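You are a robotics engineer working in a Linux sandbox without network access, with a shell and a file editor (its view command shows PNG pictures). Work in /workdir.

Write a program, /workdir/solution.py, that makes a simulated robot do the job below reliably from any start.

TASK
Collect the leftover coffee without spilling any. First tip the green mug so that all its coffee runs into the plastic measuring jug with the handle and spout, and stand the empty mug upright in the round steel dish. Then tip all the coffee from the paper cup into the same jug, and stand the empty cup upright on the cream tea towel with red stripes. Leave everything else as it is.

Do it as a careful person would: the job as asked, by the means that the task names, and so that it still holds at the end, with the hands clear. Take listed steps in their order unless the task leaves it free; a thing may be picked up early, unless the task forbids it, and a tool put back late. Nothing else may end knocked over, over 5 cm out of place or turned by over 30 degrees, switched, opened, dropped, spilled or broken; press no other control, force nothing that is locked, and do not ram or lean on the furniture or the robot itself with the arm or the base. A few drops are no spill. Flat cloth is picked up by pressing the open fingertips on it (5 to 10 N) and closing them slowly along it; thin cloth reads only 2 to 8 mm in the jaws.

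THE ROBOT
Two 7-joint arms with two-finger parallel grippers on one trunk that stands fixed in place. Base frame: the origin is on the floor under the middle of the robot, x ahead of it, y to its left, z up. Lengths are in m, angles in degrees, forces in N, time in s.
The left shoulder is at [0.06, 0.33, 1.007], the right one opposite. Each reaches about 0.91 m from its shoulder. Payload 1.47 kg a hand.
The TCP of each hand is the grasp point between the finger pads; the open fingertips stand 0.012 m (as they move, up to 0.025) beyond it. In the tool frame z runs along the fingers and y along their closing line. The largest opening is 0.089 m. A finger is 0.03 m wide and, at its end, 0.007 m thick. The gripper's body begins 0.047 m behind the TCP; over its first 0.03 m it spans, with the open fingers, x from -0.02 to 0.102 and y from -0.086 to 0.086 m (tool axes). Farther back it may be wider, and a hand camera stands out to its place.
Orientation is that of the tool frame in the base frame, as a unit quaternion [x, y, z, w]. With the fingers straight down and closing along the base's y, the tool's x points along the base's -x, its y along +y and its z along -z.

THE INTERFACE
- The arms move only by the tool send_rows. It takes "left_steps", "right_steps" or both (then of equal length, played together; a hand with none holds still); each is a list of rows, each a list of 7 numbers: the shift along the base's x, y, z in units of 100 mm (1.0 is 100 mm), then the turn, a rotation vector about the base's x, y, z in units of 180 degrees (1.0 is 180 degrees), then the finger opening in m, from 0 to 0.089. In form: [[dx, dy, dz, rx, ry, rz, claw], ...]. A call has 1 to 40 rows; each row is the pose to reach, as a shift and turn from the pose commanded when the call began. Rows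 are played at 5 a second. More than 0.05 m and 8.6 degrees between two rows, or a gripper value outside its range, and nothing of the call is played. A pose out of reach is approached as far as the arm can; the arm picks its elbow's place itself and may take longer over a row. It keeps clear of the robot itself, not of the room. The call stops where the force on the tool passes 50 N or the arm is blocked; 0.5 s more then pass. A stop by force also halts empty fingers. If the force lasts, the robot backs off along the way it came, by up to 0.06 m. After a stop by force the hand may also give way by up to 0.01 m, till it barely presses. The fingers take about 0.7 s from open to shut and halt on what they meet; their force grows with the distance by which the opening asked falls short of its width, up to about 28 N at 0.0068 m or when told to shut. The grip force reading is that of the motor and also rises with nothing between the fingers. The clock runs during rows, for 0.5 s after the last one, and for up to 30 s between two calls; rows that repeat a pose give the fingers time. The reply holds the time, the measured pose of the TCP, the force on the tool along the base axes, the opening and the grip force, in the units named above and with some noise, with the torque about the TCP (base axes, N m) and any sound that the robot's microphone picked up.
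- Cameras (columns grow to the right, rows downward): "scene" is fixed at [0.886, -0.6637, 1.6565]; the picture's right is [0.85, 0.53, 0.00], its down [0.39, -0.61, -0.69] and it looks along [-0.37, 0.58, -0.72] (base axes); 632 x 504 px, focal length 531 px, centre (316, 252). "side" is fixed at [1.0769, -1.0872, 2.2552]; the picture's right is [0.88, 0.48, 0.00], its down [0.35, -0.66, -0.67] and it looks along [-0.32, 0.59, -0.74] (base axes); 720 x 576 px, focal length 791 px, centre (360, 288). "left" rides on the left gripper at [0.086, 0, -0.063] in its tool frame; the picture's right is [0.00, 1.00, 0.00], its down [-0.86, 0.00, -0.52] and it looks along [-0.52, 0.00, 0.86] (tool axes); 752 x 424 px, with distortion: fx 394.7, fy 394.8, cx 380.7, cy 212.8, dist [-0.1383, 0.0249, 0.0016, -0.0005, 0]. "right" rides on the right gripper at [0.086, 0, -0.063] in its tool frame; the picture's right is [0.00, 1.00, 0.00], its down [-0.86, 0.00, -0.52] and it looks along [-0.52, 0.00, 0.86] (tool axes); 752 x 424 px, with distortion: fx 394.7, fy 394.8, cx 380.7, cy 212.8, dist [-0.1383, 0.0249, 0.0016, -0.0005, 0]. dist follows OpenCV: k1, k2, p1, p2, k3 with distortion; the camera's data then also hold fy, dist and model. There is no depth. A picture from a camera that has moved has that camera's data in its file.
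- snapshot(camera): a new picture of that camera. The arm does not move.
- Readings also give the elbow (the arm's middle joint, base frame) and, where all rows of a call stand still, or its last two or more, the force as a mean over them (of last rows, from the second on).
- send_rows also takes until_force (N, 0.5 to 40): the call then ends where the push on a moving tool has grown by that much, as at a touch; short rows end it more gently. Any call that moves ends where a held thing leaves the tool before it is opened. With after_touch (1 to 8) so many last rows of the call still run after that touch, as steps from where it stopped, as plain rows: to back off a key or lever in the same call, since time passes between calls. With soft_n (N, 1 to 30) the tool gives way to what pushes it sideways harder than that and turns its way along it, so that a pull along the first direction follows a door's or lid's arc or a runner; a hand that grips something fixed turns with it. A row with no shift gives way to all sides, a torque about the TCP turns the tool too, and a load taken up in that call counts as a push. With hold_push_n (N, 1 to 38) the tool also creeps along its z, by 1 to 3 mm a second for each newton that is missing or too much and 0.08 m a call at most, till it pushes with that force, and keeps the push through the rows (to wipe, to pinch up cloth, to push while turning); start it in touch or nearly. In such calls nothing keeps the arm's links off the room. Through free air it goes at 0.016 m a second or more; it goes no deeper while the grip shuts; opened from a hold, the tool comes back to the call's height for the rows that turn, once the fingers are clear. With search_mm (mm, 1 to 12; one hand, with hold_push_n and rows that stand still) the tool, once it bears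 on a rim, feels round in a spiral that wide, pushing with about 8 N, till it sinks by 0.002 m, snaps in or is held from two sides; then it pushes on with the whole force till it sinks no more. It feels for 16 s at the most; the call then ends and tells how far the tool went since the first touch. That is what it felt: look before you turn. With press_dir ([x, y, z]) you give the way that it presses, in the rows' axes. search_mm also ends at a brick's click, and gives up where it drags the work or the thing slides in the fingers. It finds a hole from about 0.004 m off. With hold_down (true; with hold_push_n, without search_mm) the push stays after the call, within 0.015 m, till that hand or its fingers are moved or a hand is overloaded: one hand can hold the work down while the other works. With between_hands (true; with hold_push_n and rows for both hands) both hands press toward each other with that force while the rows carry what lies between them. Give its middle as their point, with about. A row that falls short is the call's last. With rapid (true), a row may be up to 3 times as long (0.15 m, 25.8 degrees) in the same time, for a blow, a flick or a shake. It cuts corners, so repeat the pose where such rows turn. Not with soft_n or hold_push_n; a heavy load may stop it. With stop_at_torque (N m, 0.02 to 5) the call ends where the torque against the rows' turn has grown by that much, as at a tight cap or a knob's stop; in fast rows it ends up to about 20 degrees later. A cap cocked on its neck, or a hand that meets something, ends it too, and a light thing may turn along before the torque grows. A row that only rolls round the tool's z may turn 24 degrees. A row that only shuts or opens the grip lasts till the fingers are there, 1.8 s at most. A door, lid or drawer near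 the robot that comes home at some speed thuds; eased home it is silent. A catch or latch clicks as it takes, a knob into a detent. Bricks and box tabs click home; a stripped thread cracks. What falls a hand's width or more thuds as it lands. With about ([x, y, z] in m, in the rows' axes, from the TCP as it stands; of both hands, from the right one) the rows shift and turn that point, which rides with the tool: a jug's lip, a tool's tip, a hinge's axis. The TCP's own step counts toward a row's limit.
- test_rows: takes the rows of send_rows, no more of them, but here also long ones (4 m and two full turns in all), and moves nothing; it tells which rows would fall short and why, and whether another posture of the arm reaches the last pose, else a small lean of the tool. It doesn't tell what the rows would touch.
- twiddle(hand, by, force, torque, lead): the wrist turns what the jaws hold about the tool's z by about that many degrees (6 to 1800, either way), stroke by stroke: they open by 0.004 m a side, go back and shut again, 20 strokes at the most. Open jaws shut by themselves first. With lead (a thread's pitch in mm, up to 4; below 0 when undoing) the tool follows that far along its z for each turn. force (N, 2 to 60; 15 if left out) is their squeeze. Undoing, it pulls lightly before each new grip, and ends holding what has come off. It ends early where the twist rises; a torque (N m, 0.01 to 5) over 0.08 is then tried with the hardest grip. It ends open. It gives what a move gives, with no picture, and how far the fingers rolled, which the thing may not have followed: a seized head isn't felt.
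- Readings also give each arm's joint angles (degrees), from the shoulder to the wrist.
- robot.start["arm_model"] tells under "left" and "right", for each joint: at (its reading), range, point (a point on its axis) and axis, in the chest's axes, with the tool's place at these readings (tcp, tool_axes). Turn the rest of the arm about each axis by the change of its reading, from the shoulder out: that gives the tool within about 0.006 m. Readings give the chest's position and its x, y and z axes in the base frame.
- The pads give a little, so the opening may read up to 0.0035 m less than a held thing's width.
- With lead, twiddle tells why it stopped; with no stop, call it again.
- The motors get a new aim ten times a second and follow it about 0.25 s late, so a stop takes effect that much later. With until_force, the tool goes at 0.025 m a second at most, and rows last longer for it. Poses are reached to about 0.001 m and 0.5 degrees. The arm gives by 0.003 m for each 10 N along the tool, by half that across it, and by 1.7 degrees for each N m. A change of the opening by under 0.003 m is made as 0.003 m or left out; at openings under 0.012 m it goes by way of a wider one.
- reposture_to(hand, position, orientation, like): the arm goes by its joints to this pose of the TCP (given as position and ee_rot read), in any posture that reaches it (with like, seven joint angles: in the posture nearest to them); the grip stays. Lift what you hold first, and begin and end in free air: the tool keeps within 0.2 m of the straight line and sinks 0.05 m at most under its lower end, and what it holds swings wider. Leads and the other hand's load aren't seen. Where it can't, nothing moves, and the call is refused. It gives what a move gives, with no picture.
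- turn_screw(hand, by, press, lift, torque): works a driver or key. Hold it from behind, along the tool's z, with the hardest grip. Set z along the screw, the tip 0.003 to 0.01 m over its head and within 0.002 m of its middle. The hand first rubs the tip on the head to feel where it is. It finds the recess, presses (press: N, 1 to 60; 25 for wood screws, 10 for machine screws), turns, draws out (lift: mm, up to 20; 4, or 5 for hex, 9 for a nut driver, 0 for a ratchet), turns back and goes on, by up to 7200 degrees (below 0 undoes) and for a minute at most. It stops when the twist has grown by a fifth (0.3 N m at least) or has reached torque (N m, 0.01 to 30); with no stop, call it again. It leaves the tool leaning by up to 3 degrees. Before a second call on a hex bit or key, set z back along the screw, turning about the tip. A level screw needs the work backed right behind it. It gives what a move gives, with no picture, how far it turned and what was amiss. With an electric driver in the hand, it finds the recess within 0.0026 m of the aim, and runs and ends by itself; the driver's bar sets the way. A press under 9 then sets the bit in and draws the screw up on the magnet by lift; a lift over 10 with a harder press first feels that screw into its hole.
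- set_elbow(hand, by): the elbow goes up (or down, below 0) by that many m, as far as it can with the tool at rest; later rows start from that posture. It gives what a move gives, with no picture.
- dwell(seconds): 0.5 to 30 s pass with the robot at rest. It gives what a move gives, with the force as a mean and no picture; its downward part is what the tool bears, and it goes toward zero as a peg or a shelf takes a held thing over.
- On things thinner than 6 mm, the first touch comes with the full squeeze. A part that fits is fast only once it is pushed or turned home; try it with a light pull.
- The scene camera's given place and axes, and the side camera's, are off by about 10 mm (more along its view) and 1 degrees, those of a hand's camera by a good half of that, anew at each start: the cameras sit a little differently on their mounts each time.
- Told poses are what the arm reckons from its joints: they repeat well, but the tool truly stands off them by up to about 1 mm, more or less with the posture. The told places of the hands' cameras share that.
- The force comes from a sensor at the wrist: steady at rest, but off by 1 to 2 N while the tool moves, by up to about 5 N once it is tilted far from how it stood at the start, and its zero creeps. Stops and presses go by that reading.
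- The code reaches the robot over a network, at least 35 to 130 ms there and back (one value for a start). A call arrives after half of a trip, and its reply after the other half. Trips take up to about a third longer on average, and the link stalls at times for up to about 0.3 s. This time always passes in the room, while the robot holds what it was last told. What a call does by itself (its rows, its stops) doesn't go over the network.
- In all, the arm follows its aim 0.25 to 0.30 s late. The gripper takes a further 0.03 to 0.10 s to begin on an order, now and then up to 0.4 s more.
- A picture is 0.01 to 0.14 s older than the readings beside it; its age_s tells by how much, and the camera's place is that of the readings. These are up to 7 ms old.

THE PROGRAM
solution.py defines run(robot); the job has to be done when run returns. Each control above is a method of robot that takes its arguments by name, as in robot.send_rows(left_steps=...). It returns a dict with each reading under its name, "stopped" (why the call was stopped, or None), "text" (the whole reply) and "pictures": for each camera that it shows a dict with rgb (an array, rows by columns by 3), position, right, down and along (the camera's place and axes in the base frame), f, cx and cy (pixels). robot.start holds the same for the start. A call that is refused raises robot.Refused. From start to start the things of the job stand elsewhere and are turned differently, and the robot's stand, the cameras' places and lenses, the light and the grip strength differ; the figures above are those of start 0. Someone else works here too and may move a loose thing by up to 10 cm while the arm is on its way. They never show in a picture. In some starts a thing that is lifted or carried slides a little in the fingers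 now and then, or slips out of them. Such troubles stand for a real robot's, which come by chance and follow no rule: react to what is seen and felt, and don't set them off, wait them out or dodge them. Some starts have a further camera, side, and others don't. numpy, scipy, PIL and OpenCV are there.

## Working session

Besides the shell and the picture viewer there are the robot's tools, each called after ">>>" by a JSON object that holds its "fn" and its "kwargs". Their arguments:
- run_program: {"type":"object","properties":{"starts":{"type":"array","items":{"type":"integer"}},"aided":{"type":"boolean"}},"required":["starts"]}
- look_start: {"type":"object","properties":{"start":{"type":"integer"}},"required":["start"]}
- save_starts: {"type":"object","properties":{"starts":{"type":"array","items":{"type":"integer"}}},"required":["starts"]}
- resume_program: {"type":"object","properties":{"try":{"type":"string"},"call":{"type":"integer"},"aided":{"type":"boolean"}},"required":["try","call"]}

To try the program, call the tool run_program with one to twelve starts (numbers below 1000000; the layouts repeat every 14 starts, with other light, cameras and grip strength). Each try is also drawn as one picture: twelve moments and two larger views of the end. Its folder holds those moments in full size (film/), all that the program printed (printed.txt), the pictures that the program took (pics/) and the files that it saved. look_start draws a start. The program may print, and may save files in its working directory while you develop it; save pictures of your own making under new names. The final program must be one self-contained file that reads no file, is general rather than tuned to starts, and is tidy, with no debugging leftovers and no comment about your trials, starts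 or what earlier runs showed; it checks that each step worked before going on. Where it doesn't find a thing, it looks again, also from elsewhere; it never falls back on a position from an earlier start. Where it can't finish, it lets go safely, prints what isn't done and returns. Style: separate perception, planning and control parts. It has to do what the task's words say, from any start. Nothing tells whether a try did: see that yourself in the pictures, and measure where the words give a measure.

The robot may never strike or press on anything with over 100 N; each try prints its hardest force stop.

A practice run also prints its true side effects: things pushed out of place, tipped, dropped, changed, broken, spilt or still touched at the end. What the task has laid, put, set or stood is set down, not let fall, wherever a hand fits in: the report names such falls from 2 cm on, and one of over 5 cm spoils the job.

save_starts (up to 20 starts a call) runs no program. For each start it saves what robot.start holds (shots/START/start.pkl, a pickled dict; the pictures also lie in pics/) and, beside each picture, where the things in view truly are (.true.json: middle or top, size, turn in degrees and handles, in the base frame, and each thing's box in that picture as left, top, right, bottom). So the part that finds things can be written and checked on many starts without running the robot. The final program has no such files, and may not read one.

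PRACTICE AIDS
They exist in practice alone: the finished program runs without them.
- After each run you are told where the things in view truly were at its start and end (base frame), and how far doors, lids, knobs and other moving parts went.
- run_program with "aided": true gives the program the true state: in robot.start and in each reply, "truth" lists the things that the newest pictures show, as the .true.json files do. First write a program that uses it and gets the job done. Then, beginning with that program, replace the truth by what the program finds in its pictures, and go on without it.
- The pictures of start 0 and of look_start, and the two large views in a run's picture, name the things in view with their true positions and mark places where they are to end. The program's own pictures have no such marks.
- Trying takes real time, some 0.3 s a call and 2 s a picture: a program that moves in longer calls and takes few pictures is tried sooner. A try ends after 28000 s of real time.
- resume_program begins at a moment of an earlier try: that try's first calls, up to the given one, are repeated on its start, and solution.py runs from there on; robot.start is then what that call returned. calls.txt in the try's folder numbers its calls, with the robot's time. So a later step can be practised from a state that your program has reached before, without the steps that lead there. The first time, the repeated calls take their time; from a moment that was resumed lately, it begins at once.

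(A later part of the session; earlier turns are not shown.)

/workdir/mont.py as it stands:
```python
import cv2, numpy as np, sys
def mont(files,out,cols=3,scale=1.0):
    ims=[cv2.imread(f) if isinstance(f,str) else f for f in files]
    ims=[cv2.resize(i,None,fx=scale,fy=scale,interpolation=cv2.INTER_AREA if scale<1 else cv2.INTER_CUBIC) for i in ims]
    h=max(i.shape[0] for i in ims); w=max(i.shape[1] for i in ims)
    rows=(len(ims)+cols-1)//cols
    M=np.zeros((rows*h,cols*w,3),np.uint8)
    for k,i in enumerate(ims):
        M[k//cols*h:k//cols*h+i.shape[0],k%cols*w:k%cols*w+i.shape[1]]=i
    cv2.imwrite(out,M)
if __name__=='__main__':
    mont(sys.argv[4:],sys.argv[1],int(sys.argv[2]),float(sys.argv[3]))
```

```bash
cd /workdir; sed -n 8,52p runs/006_start4/printed.txt | cut -c1-170; echo; sed -n 5,30p runs/006_start5/printed.txt | cut -c1-230
```

```text
20 t 26.5 pick_up/feel left [0.464, 0.1746, 0.833] [1, 30, 6, 103, 24, 84, -151] F [0.2, 0.1, 0.5] w 0.0887 0.1 
24 t 28.5 pick_up/close_on/set_fingers left [0.4639, 0.175, 0.8333] [1, 30, 6, 103, 24, 84, -151] F [-0.3, 0.2, 1.2] w 0.0793 27.9 
25 t 30.4 pick_up/close_on/move left [0.4638, 0.1745, 0.8523] [1, 29, 7, 102, 24, 86, -150] F [-0.1, 0.2, -3.2] w 0.0793 28.1 
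26 t 33.8 pick_up/close_on/raise_load/move left [0.4637, 0.1748, 1.0089] [-1, 19, 8, 91, 25, 106, -141] F [0.0, 0.1, -3.2] w 0.0793 27.8 
   in hand: off [-0.2 -0.2 -0.4] tilt 0 0
30 t 39.2 pour/carry left [0.5089, -0.0112, 1.0069] [11, 3, 15, 118, 54, 47, -94] F [-0.4, -0.6, -3.4] w 0.0793 27.7 
31 t 40.7 pour/weigh left [0.509, -0.011, 1.007] [11, 3, 15, 118, 54, 47, -94] F [-0.3, -0.6, -3.3] w 0.0793 28.1 
   in hand: off [-0.1 -0.7 -0.5] tilt 0 0
35 t 44.7 pour left [0.5126, -0.0076, 1.0034] [15, -2, 20, 126, 19, 25, -73] F [-0.6, -0.2, -3.4] w 0.0793 27.9 
   in hand: off [ 0.2 -0.3 -0.7] tilt 30 30
39 t 48.0 pour left [0.5094, -0.0111, 0.9941] [13, -2, 26, 127, -41, 23, -29] F [-1.1, -0.3, -3.9] w 0.0793 27.9 
   in hand: off [-0.1  0.  -0.5] tilt 55 55
43 t 54.5 pour left [0.4838, -0.0352, 0.99] [31, 14, 34, 124, -98, 79, 2] F [-2.8, -0.2, -4.0] w 0.0793 27.5 
44 t 57.5 pour/weigh left [0.484, -0.0351, 0.9901] [31, 14, 34, 124, -98, 79, 2] F [-2.7, -0.2, -4.0] w 0.0793 28.0 
48 t 64.4 pour left [0.5092, -0.0114, 1.008] [12, 3, 15, 118, 54, 47, -93] F [-1.0, -0.6, -2.1] w 0.0793 28.3 
49 t 66.0 pour/weigh left [0.5091, -0.0111, 1.0077] [12, 3, 15, 118, 54, 47, -93] F [-0.5, -0.3, -2.3] w 0.0793 28.0 
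poured 1.0
   in hand: off [ 7.8 -0.4 -3.2] tilt 10 0
56 t 73.9 put_down/carry left [0.4655, 0.4549, 1.0107] [-16, -8, -22, 126, 43, 75, -115] F [-0.5, -0.5, -3.0] w 0.0793 27.8 
   in hand: off [0.4 0.  0. ] tilt 10 0
60 t 76.9 put_down/move left [0.4663, 0.4542, 0.8954] [-15, 2, -22, 134, 52, 64, -130] F [-1.0, -0.8, -2.0] w 0.0793 27.5 
   in hand: off [0.9 0.1 0.3] tilt 10 0
64 t 78.2 put_down/touch_down/move left [0.4658, 0.4547, 0.881] [-16, 5, -22, 134, 54, 63, -132] F [-0.9, -1.0, -2.5] w 0.0793 28.0 
65 t 81.7 put_down/touch_down/feel left [0.4655, 0.4543, 0.8516] [-16, 9, -21, 134, 57, 61, -137] F [-0.7, -0.6, -2.3] w 0.0793 27.8 stopped in row 15 (left hand): the fo
   TRUTH mug [0.465 0.463 0.823] -> [0.47  0.454 0.821] yaw 108.0 tilt 0 call 66
66 t 83.5 put_down/release/set_fingers left [0.4655, 0.4543, 0.8516] [-16, 9, -21, 134, 57, 62, -137] F [-0.8, -0.6, 0.3] w 0.0887 0.1 
67 t 86.0 put_down/withdraw/move left [0.4412, 0.4977, 0.9011] [-20, 4, -25, 131, 48, 70, -133] F [-0.5, -0.4, 0.8] w 0.0887 0.1 
68 t 88.4 put_down/withdraw/move left [0.4414, 0.4976, 1.0205] [-20, -7, -25, 122, 41, 80, -118] F [-0.7, -0.8, 0.6] w 0.0887 0.0 
72 t 90.0 watch/aim_camera/swing left [0.4745, 0.2627, 1.0733] [-25, 6, -1, 122, 70, 108, -132] F [-1.2, -0.2, 0.5] w 0.0887 0.2 
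73 t 96.5 pick_up/swing right [0.5069, -0.4802, 1.0207] [-49, 26, 4, 96, 56, 109, -132] F [1.1, -0.3, -0.2] w 0.0887 0.1 
77 t 105.4 pick_up/feel right [0.506, -0.4816, 0.8425] [-47, 43, 3, 98, 52, 97, -147] F [1.4, -0.5, 0.0] w 0.0887 0.0 
81 t 109.7 pick_up/feel right [0.5198, -0.4047, 0.8216] [-42, 40, 7, 107, 57, 88, -150] F [1.5, -0.4, -0.2] w 0.0887 0.0 
85 t 111.7 pick_up/close_on/set_fingers right [0.52, -0.4051, 0.8219] [-42, 41, 7, 107, 57, 88, -150] F [2.1, -1.1, 1.9] w 0.07 5.6 
86 t 113.6 pick_up/close_on/move right [0.5199, -0.4047, 0.8412] [-43, 38, 7, 108, 57, 89, -148] F [0.8, -0.3, -1.0] w 0.07 4.8 
87 t 117.0 pick_up/close_on/raise_load/move right [0.5196, -0.4054, 0.9977] [-45, 20, 8, 109, 59, 99, -134] F [1.0, -0.4, -0.9] w 0.0695 5.5 
   in hand: off [ 0.7 -0.1 -3.1] tilt 5 0
91 t 125.0 pour/carry right [0.4386, -0.0946, 0.9986] [-22, 14, 26, 118, 59, 93, -133] F [1.5, 0.0, -1.1] w 0.0695 4.9 
92 t 126.6 pour/weigh right [0.4387, -0.0947, 0.999] [-22, 14, 25, 118, 59, 93, -133] F [1.3, 0.4, -1.2] w 0.0695 4.8 
   in hand: off [1.  0.1 0.7] tilt 5 0
96 t 130.5 pour right [0.4267, -0.1068, 0.9923] [-19, 15, 24, 113, 49, 95, -103] F [1.3, 0.4, -1.4] w 0.0695 4.9 
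   in hand: off [ 1.4 -0.6  2.4] tilt 31 30
100 t 133.8 pour right [0.4239, -0.1098, 0.983] [-14, 21, 23, 104, 40, 101, -78] F [1.3, 0.6, -1.6] w 0.0695 4.6 
   in hand: off [ 0.3 -0.3 -0.1] tilt 55 55
104 t 140.2 pour right [0.4523, -0.0834, 0.9839] [-1, 48, 19, 70, 37, 124, -18] F [1.9, 0.9, -1.0] w 0.0695 4.8 
105 t 143.2 pour/weigh right [0.452, -0.0834, 0.9839] [-1, 48, 19, 70, 37, 124, -18] F [1.9, 0.8, -0.7] w 0.0695 4.6 

11 t 13.5 watch/aim_camera/swing right [0.4669, -0.2646, 1.0732] [-28, 5, 1, 124, 70, 108, -133] F [-1.6, 0.7, -0.4] w 0.0889 0.1 
12 t 17.0 pick_up/swing left [0.4448, 0.2311, 1.0208] [3, -30, -6, 148, 50, 52, -92] F [-0.2, -0.1, -0.1] w 0.0889 0.1 
16 t 23.6 pick_up/feel left [0.4443, 0.2304, 0.883] [10, -14, -9, 155, 72, 38, -121] F [-0.1, 0.0, 0.0] w 0.0889 0.1 
20 t 26.0 pick_up/feel left [0.4535, 0.2147, 0.8638] [12, -8, -8, 153, 79, 36, -126] F [-0.1, -0.1, -0.1] w 0.0889 0.1 stopped in row 8 (left hand): the force on the tool changed by as much as was asked; the commanded pose now lie
21 t 29.4 pick_up/withdraw/move left [0.4303, 0.2579, 0.9125] [5, -22, -12, 157, 61, 43, -114] F [0.1, -0.3, -0.3] w 0.0889 0.1 
22 t 31.6 pick_up/withdraw/move left [0.43, 0.258, 1.02] [1, -33, -9, 149, 46, 56, -94] F [-0.1, 0.0, -0.4] w 0.0889 0.0 
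26 t 34.4 pick_up/swing left [0.4465, 0.2296, 1.0197] [3, -30, -6, 148, 50, 51, -92] F [-0.4, -0.2, -0.2] w 0.0889 0.0 
30 t 41.1 pick_up/feel left [0.4459, 0.2296, 0.8828] [11, -14, -9, 155, 74, 37, -121] F [-0.1, -0.2, -0.1] w 0.0889 0.1 
34 t 43.5 pick_up/feel left [0.4553, 0.2125, 0.8636] [13, -8, -8, 153, 81, 35, -126] F [-0.5, -0.5, -0.5] w 0.0889 0.1 stopped in row 8 (left hand): the force on the tool changed by as much as was asked; the commanded pose now lie
35 t 46.1 pick_up/withdraw/move left [0.4302, 0.256, 0.9136] [6, -22, -11, 157, 62, 42, -113] F [-0.1, -0.1, -0.1] w 0.0889 0.1 
36 t 48.3 pick_up/withdraw/move left [0.4308, 0.2562, 1.0202] [1, -34, -8, 150, 47, 54, -93] F [-0.1, -0.1, 0.1] w 0.0889 0.1 
40 t 51.6 pick_up/swing left [0.4472, 0.2275, 1.0205] [4, -31, -5, 148, 50, 50, -91] F [-0.3, -0.1, -0.1] w 0.0889 0.1 
44 t 58.2 pick_up/feel left [0.4478, 0.2292, 0.8815] [11, -13, -9, 155, 75, 36, -121] F [-0.1, -0.2, -0.3] w 0.0889 0.0 
   TRUTH mug [0.455 0.187 0.807] -> [0.459 0.185 0.807] yaw 170.0 tilt 0 call 48
48 t 60.6 pick_up/feel left [0.4577, 0.2121, 0.8633] [13, -8, -8, 152, 82, 34, -126] F [-0.1, 0.0, -0.2] w 0.0889 0.0 stopped in row 8 (left hand): the force on the tool changed by as much as was asked; the commanded pose now lies
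49 t 63.2 pick_up/withdraw/move left [0.4321, 0.2545, 0.912] [6, -22, -11, 158, 63, 41, -113] F [0.0, -0.3, -0.2] w 0.0889 0.0 
50 t 65.4 pick_up/withdraw/move left [0.4319, 0.2545, 1.0207] [1, -34, -8, 150, 47, 53, -92] F [0.0, -0.3, -0.3] w 0.0889 0.1 
54 t 70.2 pick_up/swing left [0.5191, 0.2143, 1.0204] [-1, 28, 0, 76, 28, 112, -140] F [-0.2, -0.2, 0.4] w 0.0889 0.1 
58 t 76.8 pick_up/feel left [0.5192, 0.2138, 0.8819] [0, 34, 1, 89, 26, 95, -148] F [0.2, -0.1, 0.2] w 0.0889 0.0 
62 t 80.7 pick_up/feel left [0.4802, 0.1834, 0.8329] [2, 31, 3, 102, 27, 84, -150] F [0.4, -0.4, -0.3] w 0.0889 0.0 
66 t 82.7 pick_up/close_on/set_fingers left [0.4801, 0.1832, 0.8339] [2, 31, 3, 102, 27, 84, -150] F [-0.8, 0.3, 2.7] w 0.078 26.1 
67 t 84.7 pick_up/close_on/move left [0.4801, 0.1832, 0.8528] [2, 29, 3, 102, 27, 86, -148] F [0.3, -0.1, -3.8] w 0.078 25.5 
68 t 88.1 pick_up/close_on/raise_load/move left [0.4799, 0.1829, 1.0079] [0, 20, 4, 90, 28, 105, -139] F [-0.3, 0.1, -3.8] w 0.078 25.4 
   in hand: off [ 0.1  0.4 -0.5] tilt 0 0
72 t 91.5 pour/carry left [0.4956, 0.091, 1.0081] [11, 42, 13, 56, 17, 121, -143] F [0.1, -0.2, -3.2] w 0.078 25.5 
73 t 93.1 pour/weigh left [0.4954, 0.0913, 1.008] [11, 42, 13, 56, 17, 121, -143] F [0.5, -0.1, -3.6] w 0.078 25.8 
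```

```bash
cd /workdir; cat > inhand.py <<'E'
import pickle,sys,numpy as np
from scipy.spatial.transform import Rotation as R
np.set_printoptions(precision=1,suppress=True,linewidth=200)
for d in sys.argv[1:]:
    L=pickle.load(open(d+'/log.pkl','rb')); print(d)
    for name,side in(('mug','left'),('paper cup','right')):
        out=[]; ref=None
        for e in L:
            if e['call'] in('snapshot','start') or name not in e['truth']: continue
            if e[side+'_width']>0.085: continue
            t=e['truth'][name]; M=R.from_quat(e[side+'_ee_rot']).as_matrix(); c=(np.array(t['centre'])-e[side+'_position'])@M*1000
            if ref is None: ref=c
            out.append('%s%.0f:(%.0f,%.0f,%.0f)%d/%.1f'%(e['stack'][1][:2],e['clock'],*(c-ref),t['tilt'],e[side+'_gripper_force']))
        print('  ',name,ref,' '.join(out))
E
python3 inhand.py runs/006_start{1,4,5,2}
```

```text
runs/006_start1
   mug [-28.3  -7.7   8.8] pi32:(0,0,0)0/26.6 pi34:(0,0,-1)0/27.3 pi37:(0,-0,-0)0/26.6 po44:(1,0,0)0/27.0 po46:(0,0,-1)0/26.9 po50:(1,0,-0)30/27.0 po53:(0,0,-1)55/27.1 po60:(0,1,-0)110/26.7 po63:(-0,1,-0)110/26.9 po70:(0,0,0)0/27.6 po72:(1,-0,0)0/27.3 pu82:(0,-0,-0)0/26.8 pu85:(0,1,-0)0/27.0 pu86:(0,0,-0)0/26.9 pu90:(1,1,-1)0/27.5
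   paper cup [-4.7 -1.4 10.3] pi122:(0,0,0)0/6.1 pi124:(1,0,0)0/4.8 pi127:(0,-0,0)0/5.5 po135:(-1,-1,-1)1/5.4 po137:(-1,-1,-1)1/5.2 po141:(-1,0,-0)30/5.5 po144:(-1,1,-0)55/5.8 po151:(0,2,1)110/5.4 po154:(0,2,1)110/5.5 po161:(2,-0,-0)1/4.4 po163:(2,-0,-1)0/4.7 pu169:(4,0,1)1/3.8 pu172:(4,0,1)1/4.2 pu174:(5,0,1)1/4.8 pu178:(15,1,-3)2/2.7
runs/006_start4
   mug [-29.5  -3.9   7.7] pi28:(0,0,0)0/27.9 pi30:(0,0,-1)0/28.1 pi34:(0,0,-0)0/27.8 po39:(-0,0,-0)0/27.7 po41:(0,1,-0)0/28.1 po45:(0,0,0)30/27.9 po48:(0,-0,-0)55/27.9 po54:(4,1,7)104/27.5 po58:(4,1,7)104/28.0 po64:(4,0,6)10/28.3 po66:(4,0,6)10/28.0 pu74:(4,0,7)10/27.8 pu77:(4,0,7)10/27.5 pu78:(4,0,8)10/28.0 pu82:(4,-0,7)10/27.8
   paper cup [-3.6  0.6  9.5] pi112:(0,0,0)0/5.6 pi114:(-0,0,-0)0/4.8 pi117:(-3,-0,0)5/5.5 po125:(-2,-1,1)5/4.9 po127:(-2,-1,1)5/4.8 po130:(-0,0,1)31/4.9 po134:(-0,0,1)55/4.6 po140:(-1,-0,1)110/4.8 po143:(-1,-0,1)110/4.6 po150:(-0,1,0)7/4.3 po152:(-0,1,1)7/4.8 pu159:(10,-0,-1)8/3.0 pu163:(10,0,-1)8/3.2 pu164:(10,-0,-1)8/3.5 pu168:(20,-1,-3)2/2.1
runs/006_start5
   mug [-7.5 13.5 30.5] pi83:(0,0,0)0/26.1 pi85:(0,0,-0)0/25.5 pi88:(1,0,-1)0/25.4 po92:(0,0,-1)0/25.5 po93:(0,-0,-1)0/25.8 po97:(0,-0,-0)30/25.9 po101:(-0,-1,-0)55/25.6 po107:(0,-1,-0)110/25.6 po110:(0,-1,-0)110/25.6 po117:(0,-0,0)0/25.3 po119:(-0,-0,-0)0/26.3 pu126:(0,0,-0)0/26.0 pu129:(0,-0,-0)0/25.9 pu130:(0,-0,-0)0/26.3 pu134:(1,0,-1)0/26.1
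   paper cup [-4.8 -0.4  9.7] pi165:(0,0,0)0/6.1 pi167:(-0,0,-0)0/5.8 pi170:(0,1,-1)0/5.5 po181:(0,1,0)0/5.4 po182:(0,0,-0)0/5.4 po186:(0,1,-1)30/5.8 po190:(1,1,-0)55/5.9 po196:(0,0,0)110/5.1 po199:(0,0,1)110/5.6 po206:(0,1,-0)0/5.4 po208:(0,1,-1)0/5.9 pu215:(0,1,1)0/5.3 pu219:(0,0,-0)0/5.5 pu220:(0,0,0)0/5.7 pu224:(11,2,-2)5/3.4
runs/006_start2
   mug [ -5.  -10.3  32.8] pi29:(0,0,0)0/28.5 pi31:(-1,-0,-1)0/28.4 pi34:(0,-1,-1)0/27.8 po39:(0,-0,-1)0/27.8 po40:(-0,-0,-1)0/27.6 po44:(-0,0,-1)30/28.0 po48:(0,1,-0)55/28.2 po54:(-0,0,-1)110/27.6 po57:(-0,-0,-1)110/27.9 po64:(-0,-0,-1)0/27.9 po66:(-0,0,-0)0/27.7 pu73:(-0,-0,-1)0/28.0 pu76:(0,-0,-0)0/28.2 pu78:(-0,0,-1)0/28.1 pu81:(1,-0,-1)0/27.7
   paper cup [-4.7 -1.1 10.7] pi113:(0,0,0)0/6.8 pi115:(0,0,-1)0/6.3 pi118:(0,-0,-1)0/6.4 po127:(-0,0,-1)1/6.3 po128:(0,1,-1)1/6.2 po132:(-0,1,-1)30/6.5 po136:(-1,0,-1)56/6.9 po142:(-1,2,-1)110/6.3 po145:(-0,2,-1)110/6.2 po152:(-0,0,-1)0/6.2 po154:(-0,1,-1)0/6.5 pu161:(-0,1,-1)1/5.9 pu165:(-0,0,-1)0/6.5 pu166:(-0,0,-1)0/5.9 pu170:(0,1,-0)0/6.6
```

```bash
cd /workdir; ls runs/006_start4/pics/*.png | xargs -n1 basename | tr '\n' ' '; python3 mont.py v/a.png 4 0.6 $(ls runs/006_start4/pics/*_left.png | head -16)
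```

```text
000_left.png 000_right.png 000_scene.png 000_side.png 004_scene.png 005_left.png 006_right.png 009_scene.png 010_left.png 011_right.png 014_scene.png 015_left.png 016_right.png 019_scene.png 020_left.png 021_right.png 023_scene.png 024_left.png 025_right.png 030_scene.png 031_left.png 032_right.png 036_scene.png 037_left.png 038_right.png 040_scene.png 041_left.png 042_right.png 044_scene.png 045_left.png 046_right.png 050_scene.png 051_left.png 052_right.png 056_scene.png 057_left.png 058_right.png 059_scene.png 060_left.png 061_right.png 064_scene.png 065_left.png 066_right.png 068_scene.png 069_left.png 070_right.png 077_scene.png 078_left.png 079_right.png 083_scene.png 084_left.png 085_right.png 088_scene.png 089_left.png 090_right.png 092_scene.png 093_left.png 094_right.png 099_scene.png 100_left.png 101_right.png 105_scene.png 106_left.png 107_right.png 109_scene.png 110_left.png 111_right.png 113_scene.png 114_left.png 115_right.png 119_scene.png 120_left.png 121_right.png 125_scene.png 126_left.png 127_right.png 128_scene.png 129_left.png 130_right.png 132_scene.png 133_left.png 134_right.png 136_scene.png 137_left.png 138_right.png 145_scene.png 146_left.png 147_right.png 
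```

View /workdir/v/a.png

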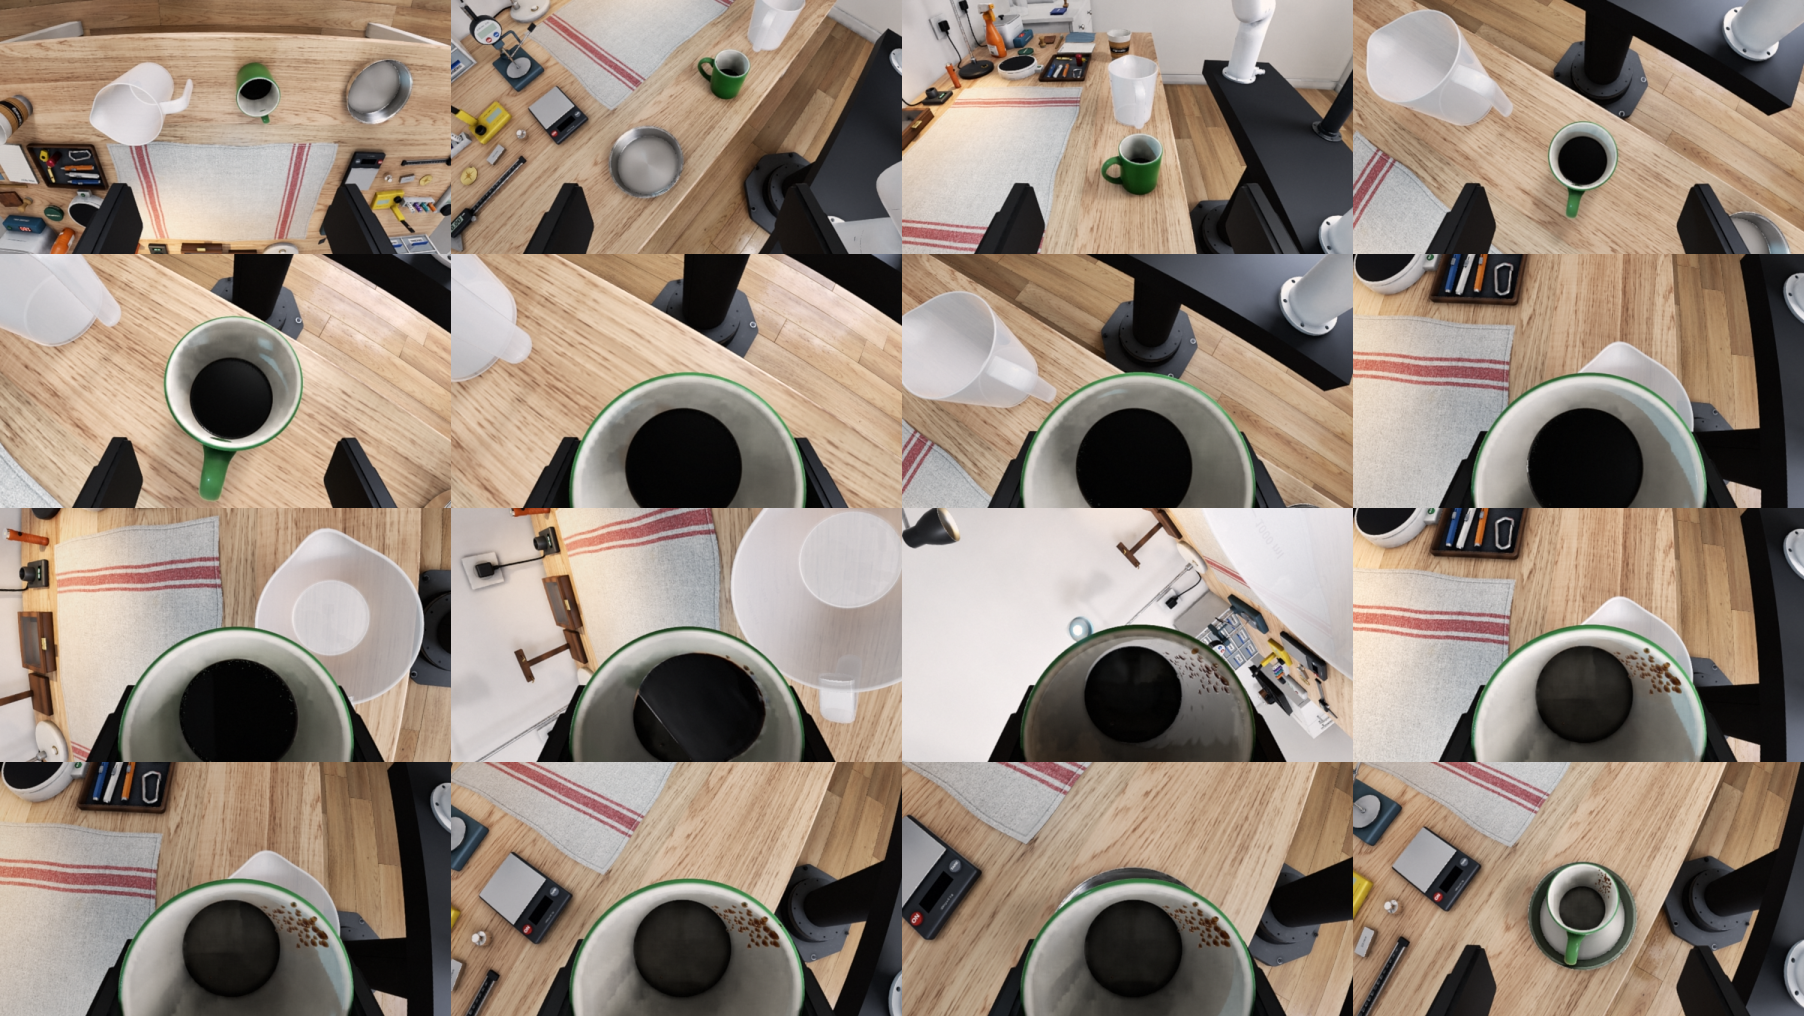

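```bash
cd /workdir; python3 mont.py v/a.png 4 0.6 $(for n in 000 006 011 016 032 038 046 052 061 070 079 085 090 094 101 107 111 115 121 127 134 138 147; do echo runs/006_start4/pics/${n}_right.png; done); python3 mont.py v/b.png 4 0.6 $(for n in 084 100 106 110 114 120 126 133 137 146; do echo runs/006_start4/pics/${n}_left.png; done)
```

```text
(no output)
```

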